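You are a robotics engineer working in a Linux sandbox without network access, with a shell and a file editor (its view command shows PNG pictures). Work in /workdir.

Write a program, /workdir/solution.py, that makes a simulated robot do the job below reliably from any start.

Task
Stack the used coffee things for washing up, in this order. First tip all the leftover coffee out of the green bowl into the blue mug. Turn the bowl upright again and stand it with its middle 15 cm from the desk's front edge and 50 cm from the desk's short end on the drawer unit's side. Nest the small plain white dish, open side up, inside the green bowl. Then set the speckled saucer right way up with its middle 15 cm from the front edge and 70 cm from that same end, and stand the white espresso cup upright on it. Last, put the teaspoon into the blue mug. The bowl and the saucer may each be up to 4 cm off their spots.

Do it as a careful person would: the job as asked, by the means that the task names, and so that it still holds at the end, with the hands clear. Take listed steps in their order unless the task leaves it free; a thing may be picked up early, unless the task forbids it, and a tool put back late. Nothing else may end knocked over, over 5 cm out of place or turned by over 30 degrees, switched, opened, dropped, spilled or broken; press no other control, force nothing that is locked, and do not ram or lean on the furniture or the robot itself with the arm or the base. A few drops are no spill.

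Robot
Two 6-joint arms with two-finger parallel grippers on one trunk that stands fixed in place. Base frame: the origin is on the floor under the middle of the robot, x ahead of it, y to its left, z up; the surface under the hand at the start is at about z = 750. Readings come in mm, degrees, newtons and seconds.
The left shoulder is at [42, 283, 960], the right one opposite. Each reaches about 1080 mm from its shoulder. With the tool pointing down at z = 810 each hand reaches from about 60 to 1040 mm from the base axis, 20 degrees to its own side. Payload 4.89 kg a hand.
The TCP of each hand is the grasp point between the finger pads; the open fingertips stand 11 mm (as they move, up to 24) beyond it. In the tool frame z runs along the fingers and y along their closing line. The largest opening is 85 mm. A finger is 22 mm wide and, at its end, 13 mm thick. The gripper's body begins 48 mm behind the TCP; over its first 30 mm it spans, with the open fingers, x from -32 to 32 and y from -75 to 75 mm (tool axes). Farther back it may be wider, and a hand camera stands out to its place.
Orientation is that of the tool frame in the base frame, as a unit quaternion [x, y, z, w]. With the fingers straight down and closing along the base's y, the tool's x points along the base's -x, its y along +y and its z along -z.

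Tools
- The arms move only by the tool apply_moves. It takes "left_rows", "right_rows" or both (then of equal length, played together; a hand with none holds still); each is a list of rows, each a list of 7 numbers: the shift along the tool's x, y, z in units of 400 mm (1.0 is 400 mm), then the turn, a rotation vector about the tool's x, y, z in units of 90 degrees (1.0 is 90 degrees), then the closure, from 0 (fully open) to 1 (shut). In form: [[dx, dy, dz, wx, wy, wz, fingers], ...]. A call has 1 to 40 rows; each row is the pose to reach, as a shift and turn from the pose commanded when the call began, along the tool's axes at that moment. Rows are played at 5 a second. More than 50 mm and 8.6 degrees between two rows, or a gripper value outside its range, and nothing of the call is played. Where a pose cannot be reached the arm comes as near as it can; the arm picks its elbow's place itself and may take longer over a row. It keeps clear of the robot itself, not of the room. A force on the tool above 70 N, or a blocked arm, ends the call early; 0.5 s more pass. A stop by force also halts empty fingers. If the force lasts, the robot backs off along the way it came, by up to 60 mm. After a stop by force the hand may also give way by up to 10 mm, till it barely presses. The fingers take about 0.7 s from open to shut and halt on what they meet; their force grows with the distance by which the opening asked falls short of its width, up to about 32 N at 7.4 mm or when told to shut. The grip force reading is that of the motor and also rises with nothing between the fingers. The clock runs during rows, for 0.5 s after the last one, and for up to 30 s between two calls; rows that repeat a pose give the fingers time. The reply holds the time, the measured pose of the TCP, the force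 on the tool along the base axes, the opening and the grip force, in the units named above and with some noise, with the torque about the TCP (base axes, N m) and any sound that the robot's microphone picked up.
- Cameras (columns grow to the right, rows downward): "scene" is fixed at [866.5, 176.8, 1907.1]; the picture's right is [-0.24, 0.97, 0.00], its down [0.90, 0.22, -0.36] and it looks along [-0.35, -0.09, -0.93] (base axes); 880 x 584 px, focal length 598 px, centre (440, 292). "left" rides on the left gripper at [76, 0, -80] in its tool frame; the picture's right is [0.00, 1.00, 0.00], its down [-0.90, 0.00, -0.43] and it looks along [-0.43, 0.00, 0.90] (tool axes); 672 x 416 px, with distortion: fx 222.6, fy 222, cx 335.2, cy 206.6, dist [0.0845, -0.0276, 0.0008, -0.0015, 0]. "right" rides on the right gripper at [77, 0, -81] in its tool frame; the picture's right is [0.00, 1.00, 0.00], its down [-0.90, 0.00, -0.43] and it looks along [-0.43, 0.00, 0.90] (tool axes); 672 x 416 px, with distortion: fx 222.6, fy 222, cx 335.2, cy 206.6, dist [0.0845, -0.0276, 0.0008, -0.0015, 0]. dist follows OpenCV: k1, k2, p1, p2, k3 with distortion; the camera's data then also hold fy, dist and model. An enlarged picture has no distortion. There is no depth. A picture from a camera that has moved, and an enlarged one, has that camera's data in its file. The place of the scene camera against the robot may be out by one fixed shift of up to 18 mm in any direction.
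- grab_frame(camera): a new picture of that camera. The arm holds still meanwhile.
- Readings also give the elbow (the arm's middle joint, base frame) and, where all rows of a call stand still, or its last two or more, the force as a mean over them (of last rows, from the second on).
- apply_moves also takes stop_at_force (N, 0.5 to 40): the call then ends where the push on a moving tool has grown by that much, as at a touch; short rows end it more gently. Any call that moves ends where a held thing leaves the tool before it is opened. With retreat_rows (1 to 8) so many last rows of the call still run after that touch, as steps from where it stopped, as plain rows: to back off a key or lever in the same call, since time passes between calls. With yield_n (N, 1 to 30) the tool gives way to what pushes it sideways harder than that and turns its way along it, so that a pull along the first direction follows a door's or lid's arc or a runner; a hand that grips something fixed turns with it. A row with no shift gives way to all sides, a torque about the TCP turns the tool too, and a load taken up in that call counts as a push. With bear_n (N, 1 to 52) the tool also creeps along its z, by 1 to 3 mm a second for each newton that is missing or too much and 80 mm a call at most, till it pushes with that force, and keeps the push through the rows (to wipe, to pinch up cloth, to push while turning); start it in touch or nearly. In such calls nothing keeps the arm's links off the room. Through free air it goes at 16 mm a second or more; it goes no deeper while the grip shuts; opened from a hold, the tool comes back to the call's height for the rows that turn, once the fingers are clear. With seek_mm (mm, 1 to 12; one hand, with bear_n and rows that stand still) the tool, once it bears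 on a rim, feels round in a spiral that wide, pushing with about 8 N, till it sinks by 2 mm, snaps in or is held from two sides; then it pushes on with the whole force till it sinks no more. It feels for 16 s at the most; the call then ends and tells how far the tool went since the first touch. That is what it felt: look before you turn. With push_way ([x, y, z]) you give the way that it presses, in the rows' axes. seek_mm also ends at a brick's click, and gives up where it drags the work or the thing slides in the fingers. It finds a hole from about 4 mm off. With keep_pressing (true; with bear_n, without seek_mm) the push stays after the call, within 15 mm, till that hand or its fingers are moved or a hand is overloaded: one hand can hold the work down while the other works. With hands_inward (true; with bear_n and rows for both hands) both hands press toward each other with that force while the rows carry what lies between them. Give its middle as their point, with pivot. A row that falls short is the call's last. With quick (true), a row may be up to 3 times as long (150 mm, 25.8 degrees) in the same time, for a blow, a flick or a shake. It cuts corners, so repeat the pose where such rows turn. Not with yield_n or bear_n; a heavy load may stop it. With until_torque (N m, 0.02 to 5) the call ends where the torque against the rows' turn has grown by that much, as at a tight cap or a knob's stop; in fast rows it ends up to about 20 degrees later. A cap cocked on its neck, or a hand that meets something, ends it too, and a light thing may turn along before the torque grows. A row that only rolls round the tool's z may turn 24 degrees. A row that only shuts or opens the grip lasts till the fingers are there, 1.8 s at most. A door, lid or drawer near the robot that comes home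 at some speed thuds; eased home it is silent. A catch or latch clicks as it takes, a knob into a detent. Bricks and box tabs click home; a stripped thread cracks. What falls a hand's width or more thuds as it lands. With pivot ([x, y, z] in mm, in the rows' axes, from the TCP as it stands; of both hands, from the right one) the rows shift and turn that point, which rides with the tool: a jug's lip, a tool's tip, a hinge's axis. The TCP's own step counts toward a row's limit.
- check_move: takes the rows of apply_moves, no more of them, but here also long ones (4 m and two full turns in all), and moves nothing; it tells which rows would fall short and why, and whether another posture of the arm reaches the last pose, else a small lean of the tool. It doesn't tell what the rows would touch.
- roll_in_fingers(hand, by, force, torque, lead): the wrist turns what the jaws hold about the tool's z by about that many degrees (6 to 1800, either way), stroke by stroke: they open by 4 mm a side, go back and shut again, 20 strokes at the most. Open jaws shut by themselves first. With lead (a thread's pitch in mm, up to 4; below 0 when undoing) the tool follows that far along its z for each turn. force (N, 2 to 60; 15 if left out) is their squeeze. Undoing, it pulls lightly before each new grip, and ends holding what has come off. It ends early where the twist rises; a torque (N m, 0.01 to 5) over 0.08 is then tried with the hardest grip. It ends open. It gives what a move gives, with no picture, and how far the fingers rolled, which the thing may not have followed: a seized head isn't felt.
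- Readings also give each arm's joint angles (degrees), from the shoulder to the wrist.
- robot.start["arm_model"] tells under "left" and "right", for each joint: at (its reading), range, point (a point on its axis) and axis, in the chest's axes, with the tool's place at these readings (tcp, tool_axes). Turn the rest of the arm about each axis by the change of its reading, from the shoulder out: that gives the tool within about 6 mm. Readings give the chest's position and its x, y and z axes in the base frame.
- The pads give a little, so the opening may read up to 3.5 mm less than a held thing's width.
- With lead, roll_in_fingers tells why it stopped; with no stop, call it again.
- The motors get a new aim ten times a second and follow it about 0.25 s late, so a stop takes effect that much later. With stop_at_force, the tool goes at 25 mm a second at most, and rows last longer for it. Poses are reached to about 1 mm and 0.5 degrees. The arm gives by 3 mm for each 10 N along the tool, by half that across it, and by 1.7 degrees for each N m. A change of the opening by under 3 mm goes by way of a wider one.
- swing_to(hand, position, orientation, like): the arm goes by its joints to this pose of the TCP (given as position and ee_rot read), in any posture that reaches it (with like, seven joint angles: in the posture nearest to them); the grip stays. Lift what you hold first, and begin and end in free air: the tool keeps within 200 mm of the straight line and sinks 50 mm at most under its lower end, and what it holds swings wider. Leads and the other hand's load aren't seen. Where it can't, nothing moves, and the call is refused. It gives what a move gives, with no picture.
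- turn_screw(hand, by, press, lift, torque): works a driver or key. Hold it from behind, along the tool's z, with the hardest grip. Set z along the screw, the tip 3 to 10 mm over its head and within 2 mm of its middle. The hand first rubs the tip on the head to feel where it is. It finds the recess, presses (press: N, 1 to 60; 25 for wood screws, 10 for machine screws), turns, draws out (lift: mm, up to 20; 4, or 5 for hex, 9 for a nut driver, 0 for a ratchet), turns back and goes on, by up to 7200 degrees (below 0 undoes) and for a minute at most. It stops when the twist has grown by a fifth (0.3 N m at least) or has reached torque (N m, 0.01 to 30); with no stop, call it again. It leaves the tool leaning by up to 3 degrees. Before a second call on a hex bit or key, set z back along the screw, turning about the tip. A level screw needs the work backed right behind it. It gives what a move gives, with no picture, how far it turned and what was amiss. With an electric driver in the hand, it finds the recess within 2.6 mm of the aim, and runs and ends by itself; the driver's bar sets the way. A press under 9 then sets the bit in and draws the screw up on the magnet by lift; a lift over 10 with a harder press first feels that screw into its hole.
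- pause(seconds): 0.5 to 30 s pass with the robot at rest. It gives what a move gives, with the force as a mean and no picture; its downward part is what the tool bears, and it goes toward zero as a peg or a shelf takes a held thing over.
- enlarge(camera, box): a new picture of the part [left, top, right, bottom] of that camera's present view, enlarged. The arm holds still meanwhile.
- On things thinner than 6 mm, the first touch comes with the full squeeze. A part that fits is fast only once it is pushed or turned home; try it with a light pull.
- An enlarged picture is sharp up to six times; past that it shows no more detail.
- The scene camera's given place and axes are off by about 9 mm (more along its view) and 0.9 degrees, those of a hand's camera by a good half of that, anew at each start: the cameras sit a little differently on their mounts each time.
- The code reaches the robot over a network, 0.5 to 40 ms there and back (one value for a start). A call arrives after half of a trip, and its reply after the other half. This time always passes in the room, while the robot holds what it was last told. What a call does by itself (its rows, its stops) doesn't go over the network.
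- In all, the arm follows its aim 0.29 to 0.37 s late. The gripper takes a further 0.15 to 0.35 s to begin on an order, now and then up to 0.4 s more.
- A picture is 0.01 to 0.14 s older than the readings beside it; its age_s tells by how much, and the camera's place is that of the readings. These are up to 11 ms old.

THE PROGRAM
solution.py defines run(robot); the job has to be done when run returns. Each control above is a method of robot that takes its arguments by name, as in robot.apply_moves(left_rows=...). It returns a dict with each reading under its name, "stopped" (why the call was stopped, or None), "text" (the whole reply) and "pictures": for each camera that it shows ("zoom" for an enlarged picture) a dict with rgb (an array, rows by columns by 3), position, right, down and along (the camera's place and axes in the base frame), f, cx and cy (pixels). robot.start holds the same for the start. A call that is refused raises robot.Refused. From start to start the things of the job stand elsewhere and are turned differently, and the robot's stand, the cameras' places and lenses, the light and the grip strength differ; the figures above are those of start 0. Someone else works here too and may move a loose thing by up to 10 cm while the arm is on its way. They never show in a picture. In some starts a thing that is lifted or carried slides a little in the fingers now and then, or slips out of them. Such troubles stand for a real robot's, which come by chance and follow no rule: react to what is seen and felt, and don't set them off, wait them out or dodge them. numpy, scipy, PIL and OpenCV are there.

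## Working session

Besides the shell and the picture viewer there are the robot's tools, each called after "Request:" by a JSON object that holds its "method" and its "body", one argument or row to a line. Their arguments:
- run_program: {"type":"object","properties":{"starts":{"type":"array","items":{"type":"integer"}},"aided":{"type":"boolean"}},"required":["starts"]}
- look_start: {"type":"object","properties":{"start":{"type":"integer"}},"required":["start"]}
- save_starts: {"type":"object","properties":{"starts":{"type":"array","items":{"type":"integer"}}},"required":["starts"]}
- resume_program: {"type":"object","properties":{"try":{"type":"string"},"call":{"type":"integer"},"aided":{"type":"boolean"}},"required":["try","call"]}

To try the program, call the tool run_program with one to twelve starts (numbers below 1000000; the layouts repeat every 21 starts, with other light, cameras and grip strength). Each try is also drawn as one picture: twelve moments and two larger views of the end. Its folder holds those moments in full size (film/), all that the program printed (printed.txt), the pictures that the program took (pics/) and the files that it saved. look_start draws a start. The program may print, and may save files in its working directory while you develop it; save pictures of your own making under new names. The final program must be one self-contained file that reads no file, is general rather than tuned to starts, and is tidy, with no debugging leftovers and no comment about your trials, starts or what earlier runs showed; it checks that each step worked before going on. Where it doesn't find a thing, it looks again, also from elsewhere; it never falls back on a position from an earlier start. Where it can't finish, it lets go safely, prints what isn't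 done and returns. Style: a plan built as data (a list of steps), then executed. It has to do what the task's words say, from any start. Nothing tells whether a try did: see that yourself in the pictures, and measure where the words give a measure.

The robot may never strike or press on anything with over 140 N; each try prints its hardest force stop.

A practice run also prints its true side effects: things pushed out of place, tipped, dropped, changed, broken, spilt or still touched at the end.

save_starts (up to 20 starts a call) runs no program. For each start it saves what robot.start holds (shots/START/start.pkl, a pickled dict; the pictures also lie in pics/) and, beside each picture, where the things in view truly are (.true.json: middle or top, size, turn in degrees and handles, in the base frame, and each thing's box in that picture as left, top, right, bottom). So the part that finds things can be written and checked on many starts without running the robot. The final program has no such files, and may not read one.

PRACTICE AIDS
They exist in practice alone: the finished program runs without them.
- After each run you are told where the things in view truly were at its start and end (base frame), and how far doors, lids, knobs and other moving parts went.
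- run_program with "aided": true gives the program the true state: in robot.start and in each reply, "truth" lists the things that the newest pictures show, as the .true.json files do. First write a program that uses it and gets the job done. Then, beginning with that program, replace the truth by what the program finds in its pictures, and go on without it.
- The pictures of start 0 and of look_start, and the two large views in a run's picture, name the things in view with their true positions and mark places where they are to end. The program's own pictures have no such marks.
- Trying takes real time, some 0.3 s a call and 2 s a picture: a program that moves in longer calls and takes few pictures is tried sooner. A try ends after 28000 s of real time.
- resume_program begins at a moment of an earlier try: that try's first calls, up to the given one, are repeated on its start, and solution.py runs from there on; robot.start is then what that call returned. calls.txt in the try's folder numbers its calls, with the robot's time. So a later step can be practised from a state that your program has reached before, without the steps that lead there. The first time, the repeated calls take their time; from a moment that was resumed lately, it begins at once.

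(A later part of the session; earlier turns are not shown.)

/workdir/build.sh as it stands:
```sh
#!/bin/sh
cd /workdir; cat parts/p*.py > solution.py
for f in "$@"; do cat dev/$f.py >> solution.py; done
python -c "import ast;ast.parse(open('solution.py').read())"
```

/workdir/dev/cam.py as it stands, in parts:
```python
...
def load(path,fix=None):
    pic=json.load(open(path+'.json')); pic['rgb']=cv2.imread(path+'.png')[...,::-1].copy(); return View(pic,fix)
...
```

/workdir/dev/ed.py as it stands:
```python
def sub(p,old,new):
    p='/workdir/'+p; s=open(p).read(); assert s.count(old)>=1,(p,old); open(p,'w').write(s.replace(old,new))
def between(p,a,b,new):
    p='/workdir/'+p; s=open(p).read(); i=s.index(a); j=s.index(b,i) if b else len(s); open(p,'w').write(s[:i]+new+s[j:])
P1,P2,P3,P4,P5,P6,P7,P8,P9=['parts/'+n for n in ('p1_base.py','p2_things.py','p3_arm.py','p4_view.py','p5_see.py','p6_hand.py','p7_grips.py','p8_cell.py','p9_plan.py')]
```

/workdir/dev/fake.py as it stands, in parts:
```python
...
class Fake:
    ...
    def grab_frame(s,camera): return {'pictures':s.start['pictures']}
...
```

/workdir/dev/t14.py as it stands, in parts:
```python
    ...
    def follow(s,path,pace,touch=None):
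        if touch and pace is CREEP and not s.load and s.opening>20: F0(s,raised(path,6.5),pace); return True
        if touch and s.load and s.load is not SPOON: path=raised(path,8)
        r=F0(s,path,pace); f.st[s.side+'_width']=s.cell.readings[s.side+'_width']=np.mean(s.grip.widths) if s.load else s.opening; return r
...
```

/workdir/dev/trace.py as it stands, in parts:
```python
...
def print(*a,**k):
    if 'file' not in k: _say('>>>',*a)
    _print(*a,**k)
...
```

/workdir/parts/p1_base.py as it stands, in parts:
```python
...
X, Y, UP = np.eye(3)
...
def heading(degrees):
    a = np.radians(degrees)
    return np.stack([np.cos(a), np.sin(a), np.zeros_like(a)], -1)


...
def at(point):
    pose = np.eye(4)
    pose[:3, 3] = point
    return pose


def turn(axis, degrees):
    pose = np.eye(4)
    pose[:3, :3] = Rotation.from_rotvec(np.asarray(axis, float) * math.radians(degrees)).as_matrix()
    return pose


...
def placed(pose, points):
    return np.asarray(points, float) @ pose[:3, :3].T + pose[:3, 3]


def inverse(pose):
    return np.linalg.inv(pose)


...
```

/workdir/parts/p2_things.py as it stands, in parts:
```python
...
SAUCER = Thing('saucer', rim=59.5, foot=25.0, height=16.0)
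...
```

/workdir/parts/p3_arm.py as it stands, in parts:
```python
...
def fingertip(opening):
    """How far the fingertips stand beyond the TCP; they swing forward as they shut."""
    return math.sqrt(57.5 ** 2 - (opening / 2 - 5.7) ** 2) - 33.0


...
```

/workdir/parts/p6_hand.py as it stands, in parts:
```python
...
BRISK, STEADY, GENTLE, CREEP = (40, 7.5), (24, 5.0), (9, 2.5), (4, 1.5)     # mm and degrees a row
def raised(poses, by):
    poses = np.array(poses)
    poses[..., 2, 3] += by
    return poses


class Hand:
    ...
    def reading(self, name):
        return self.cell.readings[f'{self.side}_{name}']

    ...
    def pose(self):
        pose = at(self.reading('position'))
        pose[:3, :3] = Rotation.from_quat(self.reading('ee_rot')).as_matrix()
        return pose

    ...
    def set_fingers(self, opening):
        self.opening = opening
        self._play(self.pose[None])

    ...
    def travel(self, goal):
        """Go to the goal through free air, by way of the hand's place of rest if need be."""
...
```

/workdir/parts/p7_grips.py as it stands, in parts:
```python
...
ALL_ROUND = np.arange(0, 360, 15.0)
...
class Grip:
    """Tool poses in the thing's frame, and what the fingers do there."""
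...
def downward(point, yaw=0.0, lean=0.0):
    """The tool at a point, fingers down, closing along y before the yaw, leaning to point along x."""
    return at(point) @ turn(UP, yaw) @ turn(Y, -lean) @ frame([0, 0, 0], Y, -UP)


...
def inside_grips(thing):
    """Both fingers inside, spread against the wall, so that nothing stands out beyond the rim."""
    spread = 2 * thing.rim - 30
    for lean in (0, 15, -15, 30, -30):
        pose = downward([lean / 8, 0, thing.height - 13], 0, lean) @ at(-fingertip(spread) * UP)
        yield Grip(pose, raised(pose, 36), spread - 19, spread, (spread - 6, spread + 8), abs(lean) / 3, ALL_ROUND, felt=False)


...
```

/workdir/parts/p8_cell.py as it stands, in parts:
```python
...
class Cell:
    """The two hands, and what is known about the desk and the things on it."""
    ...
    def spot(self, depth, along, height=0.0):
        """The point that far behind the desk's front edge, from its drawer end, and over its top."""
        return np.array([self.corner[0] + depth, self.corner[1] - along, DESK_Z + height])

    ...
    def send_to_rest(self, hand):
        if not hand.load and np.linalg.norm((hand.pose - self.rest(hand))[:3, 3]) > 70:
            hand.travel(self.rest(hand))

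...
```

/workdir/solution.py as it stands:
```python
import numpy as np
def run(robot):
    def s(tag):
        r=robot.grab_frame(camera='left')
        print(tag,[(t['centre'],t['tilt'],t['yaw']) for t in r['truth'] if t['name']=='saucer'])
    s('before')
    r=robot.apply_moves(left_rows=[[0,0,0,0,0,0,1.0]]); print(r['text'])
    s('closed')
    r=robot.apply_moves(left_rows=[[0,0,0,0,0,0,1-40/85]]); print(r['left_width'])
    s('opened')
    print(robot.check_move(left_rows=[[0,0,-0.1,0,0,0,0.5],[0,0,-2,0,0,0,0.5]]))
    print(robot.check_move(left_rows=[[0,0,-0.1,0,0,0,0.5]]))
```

```bash
cd /workdir; for n in 5 6 7; do echo "--- e$n"; cat dev/e$n.py | cut -c1-260; done; for r in 013 014 015 016 017; do echo "== $r"; head -c 1500 runs/${r}_start4/printed.txt; done
```

```text
--- e5
def run(robot):
    b=Bot(robot); b.note(robot.pause(seconds=0.5))
    def truth(h,name,z=None):
        r=robot.grab_frame(camera=h) if z is None else zoom(robot,h,*z)
        print('    ',[(t['name'],t['centre'],t['yaw'],t['tilt'],t['foot_top_z']) for t in r['truth'] if name in t['name'] and 'tilt' in t])
    def weigh(tag):
        b.note(robot.pause(seconds=1.0)); b.say(h,tag)
    def grip(w): b.go(h,[b.pose(h)],grip=1-w/85)
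    b.go('right',[([450,-420,1050],DOWN)])
    h='left'
    # dish
    g,R=rim_grasp(45.5,31,7.7,-8,200,1); c=np.array([835,210,750.])
    b.go(h,[([650,200,950],R),(c+g-R[:,2]*50,R)],grip=1-28/85)
    b.go(h,[(c+g,R)],step=15,stop_at_force=8); grip(0); weigh('dish shut')
    b.go(h,[(c+g+UP*30,R)],step=10); weigh('dish lift'); truth(h,'dish')
    c2=np.array([450,149,750.])-way(200)*4
    b.go(h,[(c+g+UP*70,R),(c2+g+UP*80,R),(c2+g+UP*45,R)],step=30); truth(h,'dish')
    b.go(h,[(c2+g+UP*2,R)],step=5,stop_at_force=3); weigh('dish down'); truth(h,'dish');truth(h,'bowl'); print('foot height',b.pose(h)[0]-c2-g)
    grip(9); weigh('dish open');truth(h,'dish');truth(h,'bowl')
    p=b.pose(h)[0]; b.go(h,[(p+UP*15,R),(p+UP*100,R)],step=10); truth(h,'dish');truth(h,'bowl')
    # saucer
    c=np.array([745,-75,750.])
    g,R=edge_grasp(110,38,24,66,1,-1)
    b.go(h,[([560,120,950],DOWN),(c+g+UP*100,R),(c+g+UP*10,R)],grip=1-24/85)
    L=look_pose(np.array([560,-110,850.]),c+[-20,50,15],180); L=(L[0]+UP*40,rot(L[1][:,1],0)@L[1])
    b.go('right',[([500,-300,1000],DOWN)])
    L=look_pose(np.array([480,-130,830.]),c+[-20,50,60],0); print(L)
    b.go('right',[(L[0]+UP*90,L[1]),L]); b.say('right')
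    Z=(c+[-20,50,15],45)
    b.go(h,[(c+g-UP*8,R)],step=3,stop_at_force=3); weigh('touch'); dz=(b.pose(h)[0]-c-g)[2]+1; print('outer corner model height at touch',dz); truth('right','saucer',Z)
    g,R=edge_grasp(110,38,24,66,dz+1.5,-1); b.go(h,[(c+g,R)])
    g,R=edge_grasp(110,38,24,50,dz+1.5,-1); b.go(h,[(c+g,R)],step=4); weigh('in'); truth('right','saucer',Z)
    grip(0); weigh('shut'); truth('right','saucer',Z)
    b.go(h,[(c+g+UP*40,R)],step=5); weigh('lift'); truth('right','saucer',Z); truth(h,'saucer')
    b.go('right',[(L[0]+UP*120,L[1]),([450,-350,1050],DOWN)])
    c2=np.array([450,-50,750.]); g2,R2=edge_grasp(30,38,24,50,dz+1.5,-1)
    b.go(h,[(c+g+UP*60,R),(c2+g2+UP*70,R2),(c2+g2+UP*35,R2)],step=25); truth(h,'saucer')
    b.go(h,[(c2+g2+UP*1,R2)],step=4,stop_at_force=3); weigh('down'); print(b.pose(h)[0]-c2-g2); truth(h,'saucer')
    grip(10); truth(h,'saucer'); b.go(h,[(c2+g2+UP*1,R2)],step=3,grip=1-24/85); truth(h,'saucer')
    b.go(h,[(c2+g2+UP*1+way(30)*25,R2)],step=4); b.go(h,[(c2+g2+UP*100+way(30)*40,R2)]); truth(h,'saucer')
    b.go(h,[([650,150,950],DOWN)])
--- e6
def run(robot):
    b=Bot(robot)
    def truth(h,name,z=None):
        r=robot.grab_frame(camera=h) if z is None else zoom(robot,h,*z)
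        print('    ',[(t['name'],t['centre'],t['yaw'],t['tilt'],t['foot_top_z']) for t in r['truth'] if name in t['name'] and 'tilt' in t])
    def weigh(tag):
        b.note(robot.pause(seconds=1.0)); st=b.st; print(tag,st['t'],st[h+'_position'],'F',st[h+'_wrist_force'],'T',st[h+'_ft_torque'],'w',st[h+'_width'],st[h+'_finger_force'])
    def grip(w): b.go(h,[b.pose(h)],grip=1-w/85)
    h='left'; c=np.array([745,-75,750.]); A=40; W=40; az=95
    g,R=edge_grasp(az,A,W,68,1,-1)
    b.go(h,[(c+g+UP*150,R),(c+g+UP*12,R)],grip=1-W/85)
    b.go(h,[(c+g-UP*8,R)],step=3,stop_at_force=3); weigh('touch'); dz=(b.pose(h)[0]-c-g)[2]+1; print('outer corner model height at touch',dz); truth(h,'saucer')
    g,R=edge_grasp(az,A,W,68,dz+1.5,-1); b.go(h,[(c+g,R)])
    g,R=edge_grasp(az,A,W,49,dz+1.5,-1); b.go(h,[(c+g,R)],step=4); weigh('in'); truth(h,'saucer')
    grip(25); truth(h,'saucer'); grip(14); truth(h,'saucer')
    grip(0); weigh('shut'); truth(h,'saucer')
    b.go(h,[(c+g+UP*40,R)],step=5); weigh('lift'); truth(h,'saucer')
    c2=np.array([450,-50,750.]); g2,R2=edge_grasp(0,A,W,49,dz+1.5,-1)
    b.go(h,[(c+g+UP*110,R),(c2+g2+UP*110,R2),(c2+g2+UP*35,R2)],step=25); truth(h,'saucer')
    b.go(h,[(c2+g2+UP*1,R2)],step=4,stop_at_force=3); weigh('down'); print(b.pose(h)[0]-c2-g2); truth(h,'saucer')
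    grip(14); truth(h,'saucer'); b.go(h,[(c2+g2+UP*1,R2)],step=3); grip(W); truth(h,'saucer')
    b.go(h,[(c2+g2+UP*1+way(0)*25,R2)],step=4); b.go(h,[(c2+g2+UP*130+way(0)*30,R2)]); truth(h,'saucer')
    # spoon
    b.go(h,[([650,50,980],DOWN)],grip=1-25/85)
    s=way(37); c=np.array([845,69,750.])-s*25; lean=30
    y=np.cross(UP,s); z=-UP*math.cos(math.radians(lean))+s*math.sin(math.radians(lean)); R=np.column_stack([np.cross(y,z),y,z]); print(R)
    R=R@Rz(180) if False else R
    p=c+UP*7-z*23.5
    b.go(h,[(p-z*90,R)]); truth(h,'spoon'); b.go(h,[(p+UP*10,R)])
    b.go(h,[(p-UP*8,R)],step=3,stop_at_force=3); weigh('touch'); print(b.pose(h)[0]-p)
    b.go(h,[(b.pose(h)[0]+UP*1.5,R)]); grip(0); weigh('shut'); truth(h,'spoon')
    b.go(h,[(p+UP*30,R)],step=8); weigh('lift'); truth(h,'spoon')
    b.go(h,[(p+UP*120,R),([650,50,950],R)]); truth(h,'spoon')
    b.go(h,[([650,50,950],rot(y,70)@R)]); truth(h,'spoon'); weigh('up')
--- e7
import numpy as np
from scipy.spatial.transform import Rotation as R
def run(robot):
    st=dict(robot.start)
    def mv(d,op,n=1,**k):
        Q=R.from_quat(st['left_ee_rot']); v=Q.inv().apply(d)/400
        r=robot.apply_moves(left_rows=[[*(v*(i+1)/n),0,0,0,1-op/85] for i in range(n)],**k); st.update(r)
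        print(d,op,np.round(r['left_position']),'w',r['left_width'],r['left_finger_force'],r['left_wrist_force'],(r['stopped'] or '')[:40])
    def tr():
        r=robot.grab_frame(camera='left'); print([(t['centre'],t['tilt']) for t in r['truth'] if 'dish' in t['name']])
    mv([0,0,3],44)
    for op in (62,68,74,85):
        mv([0,0,0],op); mv([0,0,20],op,4); r=robot.pause(seconds=1); print(r['left_wrist_force']); tr(); mv([0,0,-20],op,4)
== 013
done: tip the coffee out of the green bowl into the blue mug
done: stand the green bowl 15 cm from the front edge and 50 cm from the end
stand the white dish in the green bowl: the white dish is not in the fingers
stand the white dish in the green bowl: the white dish is not in the fingers
stand the white dish in the green bowl: the white dish is not in the fingers
NOT DONE: stand the white dish in the green bowl
NOT DONE: stand the saucer 15 cm from the front edge and 70 cm from the end
NOT DONE: stand the espresso cup in the saucer
NOT DONE: put the teaspoon into the blue mug
== 014
[0, 0, 3] 44 [880. 206. 785.] w 44.3 0.0 [-0.1, 0.0, 0.6] 
[0, 0, 0] 62 [880. 207. 784.] w 62.4 0.0 [-1.1, -0.2, -0.1] 
[0, 0, 20] 62 [880. 206. 805.] w 62.4 0.0 [0.4, 0.3, -1.1] 
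[-0.6, 0.8, -1.4]
[([885.0, 209.0, 786.0], 2)]
[0, 0, -20] 62 [880. 206. 785.] w 62.4 0.1 [-0.5, 0.0, -0.9] 
[0, 0, 0] 68 [880. 207. 784.] w 68.5 0.1 [-0.4, 0.0, -0.4] 
[0, 0, 20] 68 [880. 207. 805.] w 68.5 0.1 [0.4, 0.1, -1.3] 
[0.0, -0.4, -0.9]
[([884.0, 209.0, 787.0], 4)]
[0, 0, -20] 68 [880. 207. 785.] w 68.5 0.1 [0.0, -0.5, -0.5] 
[0, 0, 0] 74 [880. 206. 785.] w 76.2 0.2 [0.9, -1.2, 0.4] 
[0, 0, 20] 74 [879. 207. 805.] w 75.6 0.1 [-0.1, -0.2, -1.7] 
[0.5, 1.3, -1.3]
[([878.0, 210.0, 782.0], 4)]
[0, 0, -20] 74 [880. 207. 787.] w 75.9 0.0 [0.8, 0.8, 3.4] 
[0, 0, 0] 85 [880. 207. 788.] w 87.7 0.0 [0.3, -0.3, -0.6] 
[0, 0, 20] 85 [880. 207. 805.] w 87.7 0.1 [0.1, 0.7, -1.2] 
[-0.6, -0.1, -0.4]
[([877.0, 208.0, 783.0], 2)]
[0, 0, -20] 85 [880. 207. 787.] w 87.7 0.0 [-0.6, -0.1, 3.2] 
== 015
done: tip the coffee out of the green bowl into the blue mug
done: stand the green bowl 15 cm from the front edge and 50 cm from the end
stand the white dish in the green bowl: stopped in row 5 (left hand): the held thing left the tool; the commanded pose is now the measured one
stand the white dish in the green bowl: the fingers met something on their way to the white dish
stand the white dish in the green bowl: the fingers met something on their way to the white dish
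NOT DONE: stand the white dish in the green bowl
NOT DONE: stand the saucer 15 cm from the front edge and 70 cm from the end
NOT DONE: stand the espresso cup in the saucer
NOT DONE: put the teaspoon into the blue mug
== 016
[0, 0, -10.100000000000023] 42 [503.3 148.2 815.3] w 42.3 0.0 [-0.8, -0.2, 0.1] [0.04, 0.02, 0.0] 
[0, 0, -45] 42 [503.4 148.3 793.8] w 42.9 0.5 [-0.4, -0.2, 2.3] [-0.09, -0.11, 0.01] stopped in row 10 (l
[0, 0, 21.200000000000045] 54 [503.5 148.1 815.1] w 54.8 0.1 [-0.1, -0.9, 1.7] [-0.04, 0.02, 0.02] 
[0, 0, -45] 54 [503.2 148.2 789.4] w 54.8 0.1 [0.1, 0.5, 1.6] [0.03, 0.07, -0.05] stopped in row 11 (l
[0, 0, 25.600000000000023] 25 [503.3 148.2 815.4] w 25.6 0.0 [-0.6, 0.1, -0.3] [0.02, -0.04, 0.01] 
[0, 0, -45] 25 [503.1 147.8 781.7] w 24.9 0.0 [-0.8, 0.6, 0.2] [-0.02, -0.01, -0.03] stopped in row 14 (l
[0, 0, 33.299999999999955] 5 [503.  148.1 814.7] w 4.7 0.1 [-0.4, -0.6, -0.4] [-0.02, 0.02, 0.04] 
[0, 0, -45] 5 [503.  148.  782.1] w 4.7 0.2 [-1.1, 0.0, 1.2] [0.04, 0.04, 0.01] stopped in row 13 (l
== 017
5 79.5 790.8 w 4.8 [-0.4, -0.4, 1.2] stopped in row 10 (l
5 85.3 790.0 w 4.8 [-0.2, 0.1, 0.6] stopped in row 10 (l
5 91.1 804.7 w 4.8 [-0.3, 0.0, 0.1] stopped in row 5 (le
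5 94.9 804.8 w 4.8 [-0.9, 0.0, 1.5] stopped in row 5 (le
5 98.8 804.1 w 4.8 [-0.8, 0.2, 0.4] stopped in row 5 (le
5 103.3 777.0 w 4.8 [0.4, -0.3, 0.6] 
42 104.7 787.0 w 41.5 [-0.9, -0.4, 0.2] stopped in row 11 (l
42 114.2 794.9 w 41.9 [0.1, -0.1, 1.4] stopped in row 8 (le
42 118.7 792.4 w 41.5 [-0.5, -0.9, 0.8] stopped in row 9 (le
42 122.8 777.1 w 41.5 [0.1, -0.9, -0.3] 
```

```bash
cd /workdir; cat > dev/harness.py <<'E'

import json
_N={'slop bowl':BOWL,'mug':MUG,'sugar dish':DISH,'saucer':SAUCER,'espresso cup':CUP,'teaspoon':SPOON}
def _pose(t):
    th=_N[t['name']]; p=at([*t['centre'][:2],t['foot_top_z'][0]])@turn(UP,t['yaw'] if th in(MUG,CUP,SPOON) else 0)
    return p@at(-X*getattr(th,'handle',0)/2)
def setup(robot,n):
    d={}
    for c in ['scene','left','right']:
        for t in json.load(open(f'/workdir/shots/{n%21}/pics/000_{c}.true.json'))['things']: d.setdefault(t['name'],t)
    x,y,_=d['side desk top']['top']
    cell=Cell(robot); cell.corner=np.array([x-200,y+550]); cell.where={_N[k]:_pose(t) for k,t in d.items() if k in _N}
    cell.where[DARK_CUP]=at(cell.spot(568,700)); cell.clutter=np.array([[*cell.spot(315,870)[:2],0,55,770]])
    return cell
def true(hand,name):
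    r=hand.cell.robot.grab_frame(camera=hand.side)
    return next((t for t in r['truth'] if t['name']==name),None)
def rel(hand,name):
    t=true(hand,name)
    return t and (placed(inverse(hand.pose),t['centre']).round(1).tolist(),t['tilt'],hand.reading('width'))
E
cat > dev/x1.py <<'E'
def run(robot):
    cell=setup(robot,4); h=cell.left; cell.send_to_rest(cell.right)
    g=GRIPS[DISH][2]
    h.opening=g.opening; h.travel(cell.where[DISH]@turn(UP,240)@g.hover)
    for spread,off in ((65,(0,0,0)),(65,(3,0,0)),(65,(0,3,0)),(65,(0,0,3)),(65,(0,0,-3)),(59,(0,0,0)),(62,(0,0,0)),(68,(0,0,0)),(71,(0,0,0)),(68,(0,0,-4))):
        base=_pose(true(h,'sugar dish'))@turn(UP,240); pose=base@g.pose@at([off[0],off[1],-off[2]])
        h.follow([raised(pose,36),pose],GENTLE); h.set_fingers(spread)
        up=raised(pose,20); h.follow(up,GENTLE); a=rel(h,'sugar dish')
        far=at([-110,0,0])@up@turn(UP,50)
        out=[]
        for k in range(2):
            h.follow(far,STEADY); h.follow(up,STEADY)
        b=rel(h,'sugar dish')
        h.follow(far,BRISK); h.follow(up,BRISK); c=rel(h,'sugar dish')
        print(spread,off,a,b,c,flush=True)
        h.follow(raised(pose,-3),GENTLE,touch=3); h.set_fingers(g.opening); h.follow(base@g.hover,STEADY)
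E
./build.sh harness x1
```

```text
(no output)
```

Request:
{"method": "run_program", "body": {
  "starts": [4],
  "aided": true
}}

```text
start 4: the program ran to its end; ended at 309 s after 162 calls; force stops 0; side effects: none; picture: runs/021_start4/film.png
truly, at the start (base frame, mm): slop bowl middle [670.0, 55.0, 779.0], turned -90.0 degrees; mug middle [490.0, -270.0, 797.0], turned -75.0 degrees; side desk top top [550.0, 100.0, 750.0], turned -90.0 degrees; sugar dish middle [885.0, 210.0, 765.0], turned -90.0 degrees; saucer middle [795.0, -75.0, 758.0], turned -90.0 degrees; espresso cup middle [910.0, -150.0, 778.0], turned -130.0 degrees; teaspoon middle [916.0, 49.0, 757.0], turned 168.0 degrees
truly, at the end (base frame, mm): slop bowl middle [670.0, 55.0, 779.0], turned -90.0 degrees; mug middle [490.0, -270.0, 797.0], turned -75.0 degrees; side desk top top [550.0, 100.0, 750.0], turned -90.0 degrees; sugar dish middle [857.0, 213.0, 766.0], turned -92.0 degrees; saucer middle [795.0, -75.0, 758.0], turned -90.0 degrees; espresso cup middle [910.0, -150.0, 778.0], turned -130.0 degrees; teaspoon middle [916.0, 49.0, 757.0], turned 168.0 degrees; cleaning cloth middle [728.0, 243.0, 751.0]; water jug middle [1030.0, 270.0, 855.0], turned 110.0 degrees; pencil middle [730.0, 400.0, 754.0], turned 7.0 degrees; espresso cup middle [915.0, -50.0, 778.0], turned -160.0 degrees; dark roast coffee capsule middle [1028.0, -22.0, 767.0], turned -90.0 degrees; dark roast coffee capsule middle [1072.0, -23.0, 767.0], turned -90.0 degrees; dark roast coffee capsule middle [1028.0, -67.0, 767.0], turned -90.0 degrees; desk lamp switch middle [1016.0, 489.0, 772.0], slid to -0.0 (shut 0.0, open 2.0); desk lamp middle [936.0, 520.0, 978.0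], turned -78.0 degrees
truly, parts that move: a tuning key turns from 0 (shut) to 540 (open) degrees: -0 at the start, -0 to -0 on the way, -0 at the end; e tuning key turns from 0 (shut) to 540 (open) degrees: -0 at the start, -0 to -0 on the way, -0 at the end; d tuning key turns from 0 (shut) to 540 (open) degrees: 0 at the start, 0 to 0 on the way, 0 at the end; g tuning key turns from 0 (shut) to 540 (open) degrees: 0 at the start, 0 to 0 on the way, 0 at the end; desk lamp switch slides from 0 (shut) to 2 (open) mm: -0 at the start, -0 to -0 on the way, -0 at the end
65 (0, 0, 0) ([-3.3, 0.6, 18.6], 1, 65.2) ([-2.8, 1.1, 19.6], 1, 65.2) ([-3.3, 1.2, 19.5], 2, 65.2)
65 (3, 0, 0) ([-4.8, -0.3, 19.2], 2, 66.0) ([-16.6, -25.1, 36.8], 1, 65.7) ([-17.0, -26.5, 37.7], 1, 65.7)
65 (0, 3, 0) ([-2.6, -1.4, 18.1], 2, 65.1) ([-3.2, -2.0, 17.7], 2, 65.1) ([-3.1, -1.7, 17.7], 3, 65.1)
65 (0, 0, 3) ([-2.9, -1.6, 21.4], 2, 65.3) ([-3.0, -1.8, 21.3], 3, 65.3) ([-3.3, -1.4, 21.7], 3, 65.3)
65 (0, 0, -3) ([-2.0, -1.0, 13.4], 1, 64.6) ([-2.8, -1.2, 13.7], 2, 64.8) ([-2.0, -0.4, 13.7], 2, 64.8)
59 (0, 0, 0) ([-3.1, 0.2, 19.7], 2, 58.0) ([-3.8, -0.1, 20.6], 3, 58.0) ([-3.5, 0.7, 20.7], 4, 58.0)
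62 (0, 0, 0) ([-2.6, -1.0, 18.7], 2, 61.1) ([-2.3, -1.1, 18.1], 2, 61.1) ([-3.0, -0.8, 18.1], 2, 61.1)
68 (0, 0, 0) ([-6.0, -0.8, 23.9], 1, 68.6) ([-5.7, 0.1, 24.9], 2, 68.6) ([-5.4, -0.4, 24.8], 2, 68.6)
71 (0, 0, 0) ([-5.2, -1.0, 19.8], 2, 72.4) ([-4.7, -1.0, 20.2], 2, 72.4) ([-4.2, -0.6, 20.5], 1, 72.4)
68 (0, 0, -4) ([-2.4, -1.3, 12.3], 1, 69.1) ([-3.3, -1.2, 12.7], 1, 69.1) ([-2.9, -0.9, 12.9], 2, 69.1)
```

```bash
cd /workdir; cat > dev/x1.py <<'E'
def run(robot):
    n=4 if robot.start['left_position'] and any(abs(t.get('centre',[0])[0]-670)<2 and t['name']=='slop bowl' for t in robot.start['truth']) else 0
    cell=setup(robot,n); h=cell.left; cell.send_to_rest(cell.right)
    g=GRIPS[DISH][2]; rng=np.random.default_rng(n)
    h.opening=g.opening; h.travel(cell.where[DISH]@turn(UP,240)@g.hover); home=cell.where[DISH][:3,3]
    for k in range(24):
        spread,deep=((65,0),(68,5),(62,5))[k%3]; off=(rng.choice([-4,4,2]),round(rng.uniform(-2,2))); yaw=round(240+rng.uniform(-15,15))
        base=_pose(true(h,'sugar dish'))@turn(UP,yaw); pose=raised(base@g.pose@at([off[0],off[1],0]),-deep)
        h.follow(raised(pose,36),STEADY); h.follow(pose,GENTLE); h.set_fingers(spread)
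        up=raised(pose,20); h.follow(up,GENTLE); a=rel(h,'sugar dish')
        far=at([-110,0,0])@up@turn(UP,50); back=at([*(home-base[:3,3])[:2],0])@up
        h.follow(far,STEADY); b=rel(h,'sugar dish'); h.follow(back,BRISK); c=rel(h,'sugar dish')
        print(spread,deep,*off,yaw,a[0],b[0],c, 'LOST' if np.linalg.norm(np.subtract(a[0],c[0]))>6 else '',file=open('log.txt','a'))
        h.follow(raised(back,-22),GENTLE); h.set_fingers(g.opening); h.follow(raised(back,60),STEADY)
E
./build.sh harness x1
```

```text
(no output)
```

Request:
{"method": "run_program", "body": {
  "starts": [4,0],
  "aided": true
}}

```text
start 4: the program crashed; ended at 74 s after 52 calls; force stops 0; side effects: sugar dish is still touched; picture: runs/022_start4/film.png
truly, at the start (base frame, mm): slop bowl middle [670.0, 55.0, 779.0], turned -90.0 degrees; mug middle [490.0, -270.0, 797.0], turned -75.0 degrees; side desk top top [550.0, 100.0, 750.0], turned -90.0 degrees; sugar dish middle [885.0, 210.0, 765.0], turned -90.0 degrees; saucer middle [795.0, -75.0, 758.0], turned -90.0 degrees; espresso cup middle [910.0, -150.0, 778.0], turned -130.0 degrees; teaspoon middle [916.0, 49.0, 757.0], turned 168.0 degrees
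truly, at the end (base frame, mm): slop bowl middle [670.0, 55.0, 779.0], turned -90.0 degrees; mug middle [490.0, -270.0, 797.0], turned -75.0 degrees; side desk top top [550.0, 100.0, 750.0], turned -90.0 degrees; sugar dish middle [892.0, 213.0, 765.0], turned -91.0 degrees; saucer middle [795.0, -75.0, 758.0], turned -90.0 degrees; espresso cup middle [910.0, -150.0, 778.0], turned -130.0 degrees; teaspoon middle [916.0, 49.0, 757.0], turned 168.0 degrees; water jug middle [1030.0, 270.0, 855.0], turned 110.0 degrees; cleaning cloth middle [728.0, 243.0, 751.0]; pencil middle [730.0, 400.0, 754.0], turned 7.0 degrees; espresso cup middle [915.0, -50.0, 778.0], turned -160.0 degrees; dark roast coffee capsule middle [1028.0, -22.0, 767.0], turned -90.0 degrees; dark roast coffee capsule middle [1072.0, -23.0, 767.0], turned -90.0 degrees; desk lamp switch middle [1016.0, 489.0, 772.0], slid to -0.0 (shut 0.0, open 2.0); dark roast coffee capsule middle [1028.0, -67.0, 767.0], turned -90.0 degrees; notebook middle [740.0, 510.0, 756.0], turned -84.0 degrees
truly, parts that move: a tuning key turns from 0 (shut) to 540 (open) degrees: -0 at the start, -0 to -0 on the way, -0 at the end; e tuning key turns from 0 (shut) to 540 (open) degrees: -0 at the start, -0 to -0 on the way, -0 at the end; d tuning key turns from 0 (shut) to 540 (open) degrees: 0 at the start, 0 to 0 on the way, 0 at the end; g tuning key turns from 0 (shut) to 540 (open) degrees: 0 at the start, 0 to 0 on the way, 0 at the end; desk lamp switch slides from 0 (shut) to 2 (open) mm: -0 at the start, -0 to -0 on the way, -0 at the end
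Traceback (most recent call last):
  File "solution.py", line 1416, in run
    h.follow(raised(back,-22),GENTLE); h.set_fingers(g.opening); h.follow(raised(back,60),STEADY)
    ~~~~~~~~^^^^^^^^^^^^^^^^^^^^^^^^^
  File "solution.py", line 755, in follow
    raise Trouble(f'the {self.side} hand fell short of its aim')
<run_path>.Trouble: the left hand fell short of its aim

start 0: the program crashed; ended at 22 s after 13 calls; force stops 0; side effects: sugar dish is still touched; picture: runs/022_start0/film.png
truly, at the start (base frame, mm): slop bowl middle [588.0, 11.0, 779.0], turned 116.0 degrees; mug middle [451.0, -274.0, 797.0], turned -145.0 degrees; side desk top top [500.0, 100.0, 750.0], turned -90.0 degrees; sugar dish middle [835.0, 210.0, 765.0], turned -90.0 degrees; saucer middle [745.0, -75.0, 758.0], turned -90.0 degrees; espresso cup middle [876.0, -156.0, 778.0], turned 146.0 degrees; teaspoon middle [845.0, 69.0, 757.0], turned 37.0 degrees; tuner power button middle [597.0, -252.0, 770.0], slid to -0.0 (shut 0.0, open 2.0); chromatic tuner middle [615.0, -220.0, 758.0], turned -96.0 degrees; pick middle [601.0, -115.0, 751.0], turned 112.0 degrees
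truly, at the end (base frame, mm): slop bowl middle [588.0, 11.0, 779.0], turned 116.0 degrees; mug middle [451.0, -274.0, 797.0], turned -145.0 degrees; side desk top top [500.0, 100.0, 750.0], turned -90.0 degrees; sugar dish middle [838.0, 219.0, 766.0], turned -84.0 degrees; saucer middle [745.0, -75.0, 758.0], turned -90.0 degrees; espresso cup middle [876.0, -156.0, 778.0], turned 146.0 degrees; teaspoon middle [845.0, 69.0, 757.0], turned 37.0 degrees; water jug middle [980.0, 270.0, 855.0], turned 110.0 degrees; cleaning cloth middle [678.0, 243.0, 751.0]; pencil middle [680.0, 400.0, 754.0], turned 7.0 degrees; espresso cup middle [865.0, -50.0, 778.0], turned -160.0 degrees; dark roast coffee capsule middle [978.0, -22.0, 767.0], turned -90.0 degrees; dark roast coffee capsule middle [1022.0, -23.0, 767.0], turned -90.0 degrees; dark roast coffee capsule middle [978.0, -67.0, 767.0], turned -90.0 degrees; decaf coffee capsule middle [1022.0, -69.0, 767.0], turned -90.0 degrees; notebook middle [690.0, 510.0, 756.0], turned -84.0 degrees
truly, parts that move: tuner power button slides from 0 (shut) to 2 (open) mm: -0 at the start, -0 to -0 on the way, -0 at the end; a tuning key turns from 0 (shut) to 540 (open) degrees: -0 at the start, -0 to -0 on the way, -0 at the end; e tuning key turns from 0 (shut) to 540 (open) degrees: -0 at the start, -0 to -0 on the way, -0 at the end; d tuning key turns from 0 (shut) to 540 (open) degrees: 0 at the start, 0 to 0 on the way, 0 at the end; g tuning key turns from 0 (shut) to 540 (open) degrees: 0 at the start, 0 to 0 on the way, 0 at the end; desk lamp switch slides from 0 (shut) to 2 (open) mm: -0 at the start, -0 to -0 on the way, -0 at the end
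Traceback (most recent call last):
  File "solution.py", line 1416, in run
    h.follow(raised(back,-22),GENTLE); h.set_fingers(g.opening); h.follow(raised(back,60),STEADY)
    ~~~~~~~~^^^^^^^^^^^^^^^^^^^^^^^^^
  File "solution.py", line 755, in follow
    raise Trouble(f'the {self.side} hand fell short of its aim')
<run_path>.Trouble: the left hand fell short of its aim
```

```bash
cd /workdir; cat runs/022*/log.txt
```

```text
65 0 2 -1 226 [-1.8, -3.7, 42.2] [104.7, -6.8, 61.3] ([-1.6, -2.6, 41.0], 0, 65.1) 
65 0 2 0 254 [-4.3, -0.0, 17.6] [-4.0, -0.3, 17.3] ([-4.4, -0.8, 18.2], 1, 65.4) 
68 5 2 -2 243 [-2.3, 0.2, 12.9] [-2.8, 0.3, 13.1] ([-2.5, -0.5, 12.9], 1, 67.8) 
62 5 -4 1 230 [2.4, -0.7, 13.3] [2.1, -0.5, 13.9] ([2.2, -0.6, 13.2], 2, 60.5) 
65 0 4 1 241 [-5.9, 2.1, 42.2] [104.6, 27.4, 55.8] ([-5.6, 4.6, 40.2], 0, 64.7) 
```

```bash
cd /workdir; cat > dev/x1.py <<'E'
def run(robot):
    n=4 if any(abs(t.get('centre',[0])[0]-670)<2 and t['name']=='slop bowl' for t in robot.start['truth']) else 0
    cell=setup(robot,n); h=cell.left; cell.send_to_rest(cell.right); rng=np.random.default_rng(n+5)
    lean=-15 if n==4 else -30; az=240 if n==4 else 190
    def G(spread,depth): return downward([lean/8,0,31-depth],0,lean)@at(-fingertip(spread)*UP)
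    h.opening=46; h.travel(raised(cell.where[DISH]@turn(UP,az)@G(65,13),90)); home=cell.where[DISH][:3,3]
    for k in range(27):
        spread,depth=((62,18),(68,18),(65,20))[k%3]; off=(rng.choice([-4,4,2]),round(rng.uniform(-2,2))); yaw=round(az+rng.uniform(-12,12))
        base=_pose(true(h,'sugar dish'))@turn(UP,yaw); pose=base@at([-off[0],off[1],0])@G(spread,depth)
        h.follow(raised(pose,36),STEADY); h.follow(pose,GENTLE); h.set_fingers(spread)
        up=raised(pose,20); h.follow(up,GENTLE); a=rel(h,'sugar dish')
        if a[0][2]>30:
            print(spread,depth,*off,yaw,a,'NOT LIFTED',file=open('log.txt','a')); h.set_fingers(46); h.follow(raised(up,50),STEADY); continue
        far=at([-70,0,0])@up@turn(UP,20); back=at([*(home-base[:3,3])[:2],0])@up
        h.follow([far,back],BRISK); c=rel(h,'sugar dish')
        lost=np.linalg.norm(np.subtract(a[0],c[0]))>6
        print(spread,depth,*off,yaw,a[0],c, 'LOST' if lost else '',file=open('log.txt','a'))
        if not lost: h.follow(raised(back,-19),GENTLE)
        h.set_fingers(46); h.follow(raised(back,50),STEADY)
E
./build.sh harness x1
```

```text
(no output)
```

Request:
{"method": "run_program", "body": {
  "starts": [4,0],
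  "aided": true
}}

```text
start 4: the program ran to its end; ended at 381 s after 298 calls; force stops 0; side effects: none; picture: runs/023_start4/film.png
truly, at the start (base frame, mm): slop bowl middle [670.0, 55.0, 779.0], turned -90.0 degrees; mug middle [490.0, -270.0, 797.0], turned -75.0 degrees; side desk top top [550.0, 100.0, 750.0], turned -90.0 degrees; sugar dish middle [885.0, 210.0, 765.0], turned -90.0 degrees; saucer middle [795.0, -75.0, 758.0], turned -90.0 degrees; espresso cup middle [910.0, -150.0, 778.0], turned -130.0 degrees; teaspoon middle [916.0, 49.0, 757.0], turned 168.0 degrees
truly, at the end (base frame, mm): slop bowl middle [670.0, 55.0, 779.0], turned -90.0 degrees; mug middle [490.0, -270.0, 797.0], turned -75.0 degrees; side desk top top [550.0, 100.0, 750.0], turned -90.0 degrees; sugar dish middle [884.0, 207.0, 765.0], turned -92.0 degrees; saucer middle [795.0, -75.0, 758.0], turned -90.0 degrees; espresso cup middle [910.0, -150.0, 778.0], turned -130.0 degrees; teaspoon middle [916.0, 49.0, 757.0], turned 168.0 degrees; water jug middle [1030.0, 270.0, 855.0], turned 110.0 degrees; cleaning cloth middle [728.0, 243.0, 751.0]; espresso cup middle [915.0, -50.0, 778.0], turned -160.0 degrees; pencil middle [730.0, 400.0, 754.0], turned 7.0 degrees; dark roast coffee capsule middle [1028.0, -22.0, 767.0], turned -90.0 degrees; dark roast coffee capsule middle [1072.0, -23.0, 767.0], turned -90.0 degrees; dark roast coffee capsule middle [1028.0, -67.0, 767.0], turned -90.0 degrees; desk lamp switch middle [1016.0, 489.0, 772.0], slid to -0.0 (shut 0.0, open 2.0); desk lamp middle [936.0, 520.0, 978.0], turned -78.0 degrees
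truly, parts that move: a tuning key turns from 0 (shut) to 540 (open) degrees: -0 at the start, -0 to -0 on the way, -0 at the end; e tuning key turns from 0 (shut) to 540 (open) degrees: -0 at the start, -0 to -0 on the way, -0 at the end; d tuning key turns from 0 (shut) to 540 (open) degrees: 0 at the start, 0 to 0 on the way, 0 at the end; g tuning key turns from 0 (shut) to 540 (open) degrees: 0 at the start, 0 to 0 on the way, 0 at the end; desk lamp switch slides from 0 (shut) to 2 (open) mm: -0 at the start, -0 to -0 on the way, -0 at the end

start 0: the program crashed; ended at 18 s after 10 calls; force stops 0; side effects: sugar dish is still touched; picture: runs/023_start0/film.png
truly, at the start (base frame, mm): slop bowl middle [588.0, 11.0, 779.0], turned 116.0 degrees; mug middle [451.0, -274.0, 797.0], turned -145.0 degrees; side desk top top [500.0, 100.0, 750.0], turned -90.0 degrees; sugar dish middle [835.0, 210.0, 765.0], turned -90.0 degrees; saucer middle [745.0, -75.0, 758.0], turned -90.0 degrees; espresso cup middle [876.0, -156.0, 778.0], turned 146.0 degrees; teaspoon middle [845.0, 69.0, 757.0], turned 37.0 degrees; tuner power button middle [597.0, -252.0, 770.0], slid to -0.0 (shut 0.0, open 2.0); chromatic tuner middle [615.0, -220.0, 758.0], turned -96.0 degrees; pick middle [601.0, -115.0, 751.0], turned 112.0 degrees
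truly, at the end (base frame, mm): slop bowl middle [588.0, 11.0, 779.0], turned 116.0 degrees; mug middle [451.0, -274.0, 797.0], turned -145.0 degrees; side desk top top [500.0, 100.0, 750.0], turned -90.0 degrees; sugar dish middle [787.0, 206.0, 785.0], turned -99.0 degrees; saucer middle [745.0, -75.0, 758.0], turned -90.0 degrees; espresso cup middle [876.0, -156.0, 778.0], turned 146.0 degrees; teaspoon middle [845.0, 69.0, 757.0], turned 37.0 degrees; cleaning cloth middle [678.0, 243.0, 751.0]; water jug middle [980.0, 270.0, 855.0], turned 110.0 degrees; pencil middle [680.0, 400.0, 754.0], turned 7.0 degrees; espresso cup middle [865.0, -50.0, 778.0], turned -160.0 degrees; dark roast coffee capsule middle [978.0, -22.0, 767.0], turned -90.0 degrees; notebook middle [690.0, 510.0, 756.0], turned -84.0 degrees; dark roast coffee capsule middle [1022.0, -23.0, 767.0], turned -90.0 degrees; pick middle [635.0, -92.0, 751.0], turned 9.0 degrees; dark roast coffee capsule middle [978.0, -67.0, 767.0], turned -90.0 degrees
truly, parts that move: tuner power button slides from 0 (shut) to 2 (open) mm: -0 at the start, -0 to -0 on the way, -0 at the end; a tuning key turns from 0 (shut) to 540 (open) degrees: -0 at the start, -0 to -0 on the way, -0 at the end; e tuning key turns from 0 (shut) to 540 (open) degrees: -0 at the start, -0 to -0 on the way, -0 at the end; d tuning key turns from 0 (shut) to 540 (open) degrees: 0 at the start, 0 to 0 on the way, 0 at the end; g tuning key turns from 0 (shut) to 540 (open) degrees: 0 at the start, 0 to 0 on the way, 0 at the end; desk lamp switch slides from 0 (shut) to 2 (open) mm: -0 at the start, -0 to -0 on the way, -0 at the end
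Traceback (most recent call last):
  File "solution.py", line 1417, in run
    h.follow([far,back],BRISK); c=rel(h,'sugar dish')
    ~~~~~~~~^^^^^^^^^^^^^^^^^^
  File "solution.py", line 755, in follow
    raise Trouble(f'the {self.side} hand fell short of its aim')
<run_path>.Trouble: the left hand fell short of its aim
```

```bash
cd /workdir; cat runs/023*/log.txt
```

```text
62 18 4 -1 242 [-3.7, 0.2, 12.7] ([-3.5, 0.5, 13.3], 1, 61.9) 
68 18 2 1 245 [-2.8, -0.2, 11.3] ([-3.4, 0.2, 10.5], 1, 68.4) 
65 20 2 1 250 [-2.6, -0.6, 10.4] ([-3.4, 0.3, 10.9], 1, 64.1) 
62 18 2 -2 238 [-2.9, 0.4, 15.0] ([-2.0, 0.3, 15.5], 0, 61.3) 
68 18 2 -2 228 [-3.3, -0.5, 11.1] ([-2.9, -0.2, 11.1], 1, 68.7) 
65 20 4 1 252 [-4.3, -0.3, 10.2] ([-4.3, 0.3, 9.8], 3, 65.2) 
62 18 4 -1 245 [-3.5, 0.1, 13.4] ([-3.3, -0.4, 13.2], 2, 62.0) 
68 18 2 -1 246 [-2.3, -0.5, 12.2] ([-2.8, -0.8, 11.8], 1, 68.9) 
65 20 2 1 252 [-2.0, 0.2, 10.3] ([-2.4, 0.2, 10.1], 2, 63.4) 
62 18 -4 2 249 [1.0, -0.4, 16.2] ([-3.5, -1.9, 20.1], 6, 61.8) LOST
68 18 2 1 241 [-3.3, -0.1, 10.2] ([-3.5, -0.1, 11.3], 1, 68.8) 
65 20 2 2 230 [-2.9, -0.2, 10.5] ([-2.2, 0.0, 10.5], 1, 63.7) 
62 18 4 0 239 [-3.2, -0.2, 19.5] ([-3.3, 0.1, 19.4], 1, 61.6) 
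68 18 4 1 233 [-4.8, -0.8, 9.9] ([-4.7, 0.1, 10.0], 2, 68.5) 
65 20 4 -1 251 [-3.6, -0.3, 10.7] ([-2.8, -0.2, 10.1], 1, 64.5) 
62 18 -4 -1 233 [2.1, 0.1, 16.5] ([2.1, 1.6, 16.4], 1, 62.0) 
68 18 -4 0 247 [-0.9, -3.5, 14.6] ([-1.6, -3.8, 14.8], 2, 68.3) 
65 20 4 -2 250 [-3.6, -0.2, 10.5] ([-3.6, -0.4, 10.3], 2, 64.4) 
62 18 2 -1 233 [-2.0, 0.1, 14.2] ([-2.6, 0.2, 13.6], 0, 62.0) 
68 18 2 0 242 [-4.0, 0.0, 10.6] ([-3.6, 0.4, 11.0], 1, 68.1) 
65 20 2 -1 246 [-3.1, -0.2, 11.1] ([-2.2, -0.8, 11.0], 1, 65.0) 
62 18 -4 1 247 [1.4, -0.2, 15.3] ([1.9, -0.6, 15.6], 1, 61.5) 
68 18 2 1 230 [-3.8, -0.3, 10.9] ([-3.3, -0.2, 11.7], 0, 67.7) 
65 20 -4 -2 232 [0.8, 0.3, 12.0] ([0.7, 0.3, 13.0], 3, 64.2) 
62 18 4 0 243 [-3.9, 0.0, 13.9] ([-3.9, 0.3, 14.1], 2, 63.2) 
68 18 2 0 243 [-2.3, -0.9, 10.7] ([-1.8, -0.6, 10.4], 0, 68.4) 
65 20 -4 1 228 [3.7, -0.2, 11.1] ([3.0, -0.3, 11.2], 2, 63.2) 
```

```bash
cd /workdir; python - <<'E'
exec(open('/workdir/dev/ed.py').read())
sub(P7,"spread = 2 * thing.rim - 30","spread = 2 * thing.rim - 27")
sub(P7,"thing.height - 13], 0, lean) @ at(-fingertip(spread) * UP)","thing.height - 18], 0, lean) @ at(-fingertip(spread) * UP)")
sub(P7,"yield Grip(pose, raised(pose, 36), spread - 19, spread, (spread - 6, spread + 8), abs(lean) / 3, ALL_ROUND, felt=False)",
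 "yield Grip(pose, raised(pose, 38), spread - 20, spread, (spread - 7, spread + 8), abs(lean) / 3, ALL_ROUND,\n                   felt=False)")
E
cat > dev/x2.py <<'E'
def run(robot):
    n=4 if any(abs(t.get('centre',[0])[0]-670)<2 and t['name']=='slop bowl' for t in robot.start['truth']) else 0
    cell=setup(robot,n); h=cell.left; cell.send_to_rest(cell.right); rng=np.random.default_rng(n+5)
    home=cell.where[SAUCER][:3,3]; az=105 if n==4 else 10
    def G(opening,slant,inward=10):
        tool = turn(Y, slant) @ downward([0, 0, 0], -90)
        lower_tip = placed(tool, [0, opening / 2, fingertip(opening)])
        return at([59.5 - inward, 0, 9] - lower_tip) @ tool
    h.opening=40; h.travel(raised(cell.where[SAUCER]@turn(UP,az)@G(40,50),110))
    for k in range(16):
        opening,slant,lift,inward=((40,50,2.5,10),(40,50,0.7,12),(40,40,0.7,12),(26,50,0.7,12))[k%4]; yaw=round(az+rng.uniform(-8,8))
        base=_pose(true(h,'saucer'))@turn(UP,yaw); pose=base@G(opening,slant,inward); entry=base@at([9+inward,0,10])@G(opening,slant,inward)
        h.opening=opening; h.follow(entry,STEADY)
        h.follow(raised(entry,-22),CREEP,touch=3); z=h.pose[2,3]; pose=raised(pose,z+lift-pose[2,3])
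        h.follow([raised(h.pose,lift),pose],CREEP); f=h.reading('wrist_force'); dz=round(h.pose[2,3]-z,1)
        h.set_fingers(0); w=h.reading('width')
        up=raised(pose,54); h.follow(up,GENTLE); a=rel(h,'saucer')
        back=at([*(home-base[:3,3])[:2],0])@up
        h.follow([raised(up,25),back],STEADY); c=rel(h,'saucer')
        print(opening,slant,lift,yaw,'dz',dz,f,'w',w,a,c,file=open('log.txt','a'))
        h.follow(raised(back,-52),GENTLE,touch=3); h.set_fingers(14); h.follow(raised(back,-53.5),CREEP); h.set_fingers(opening)
        h.follow(at(heading(yaw)*25+UP*10)@h.pose,GENTLE); h.follow(raised(h.pose@at(-40*UP),35),STEADY)
E
./build.sh harness x2
```

```text
(no output)
```

Request:
{"method": "run_program", "body": {
  "starts": [4],
  "aided": true
}}

```text
start 4: the program ran to its end; ended at 357 s after 242 calls; force stops 0; side effects: none; picture: runs/024_start4/film.png
truly, at the start (base frame, mm): slop bowl middle [670.0, 55.0, 779.0], turned -90.0 degrees; mug middle [490.0, -270.0, 797.0], turned -75.0 degrees; side desk top top [550.0, 100.0, 750.0], turned -90.0 degrees; sugar dish middle [885.0, 210.0, 765.0], turned -90.0 degrees; saucer middle [795.0, -75.0, 758.0], turned -90.0 degrees; espresso cup middle [910.0, -150.0, 778.0], turned -130.0 degrees; teaspoon middle [916.0, 49.0, 757.0], turned 168.0 degrees
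truly, at the end (base frame, mm): slop bowl middle [669.0, 55.0, 779.0], turned -89.0 degrees; mug middle [490.0, -270.0, 797.0], turned -75.0 degrees; side desk top top [550.0, 100.0, 750.0], turned -90.0 degrees; sugar dish middle [885.0, 210.0, 765.0], turned -90.0 degrees; saucer middle [797.0, -81.0, 758.0], turned -78.0 degrees; espresso cup middle [910.0, -150.0, 778.0], turned -130.0 degrees; teaspoon middle [916.0, 49.0, 757.0], turned 168.0 degrees; pick middle [685.0, -92.0, 751.0], turned 9.0 degrees; espresso cup middle [915.0, -50.0, 778.0], turned -160.0 degrees; pick middle [651.0, -115.0, 751.0], turned 112.0 degrees; cleaning cloth middle [728.0, 243.0, 751.0]; pick middle [746.0, -204.0, 750.0], turned 147.0 degrees; chromatic tuner middle [665.0, -220.0, 758.0], turned -96.0 degrees; dark roast coffee capsule middle [1028.0, -22.0, 767.0], turned -90.0 degrees; pick middle [759.0, -246.0, 750.0], turned -36.0 degrees; dark roast coffee capsule middle [1028.0, -67.0, 767.0], turned -90.0 degrees
truly, parts that move: a tuning key turns from 0 (shut) to 540 (open) degrees: -0 at the start, -0 to -0 on the way, -0 at the end; e tuning key turns from 0 (shut) to 540 (open) degrees: -0 at the start, -0 to -0 on the way, -0 at the end; d tuning key turns from 0 (shut) to 540 (open) degrees: 0 at the start, 0 to 0 on the way, 0 at the end; g tuning key turns from 0 (shut) to 540 (open) degrees: 0 at the start, 0 to 0 on the way, 0 at the end; tuner power button slides from 0 (shut) to 2 (open) mm: -0 at the start, -0 to -0 on the way, -0 at the end
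```

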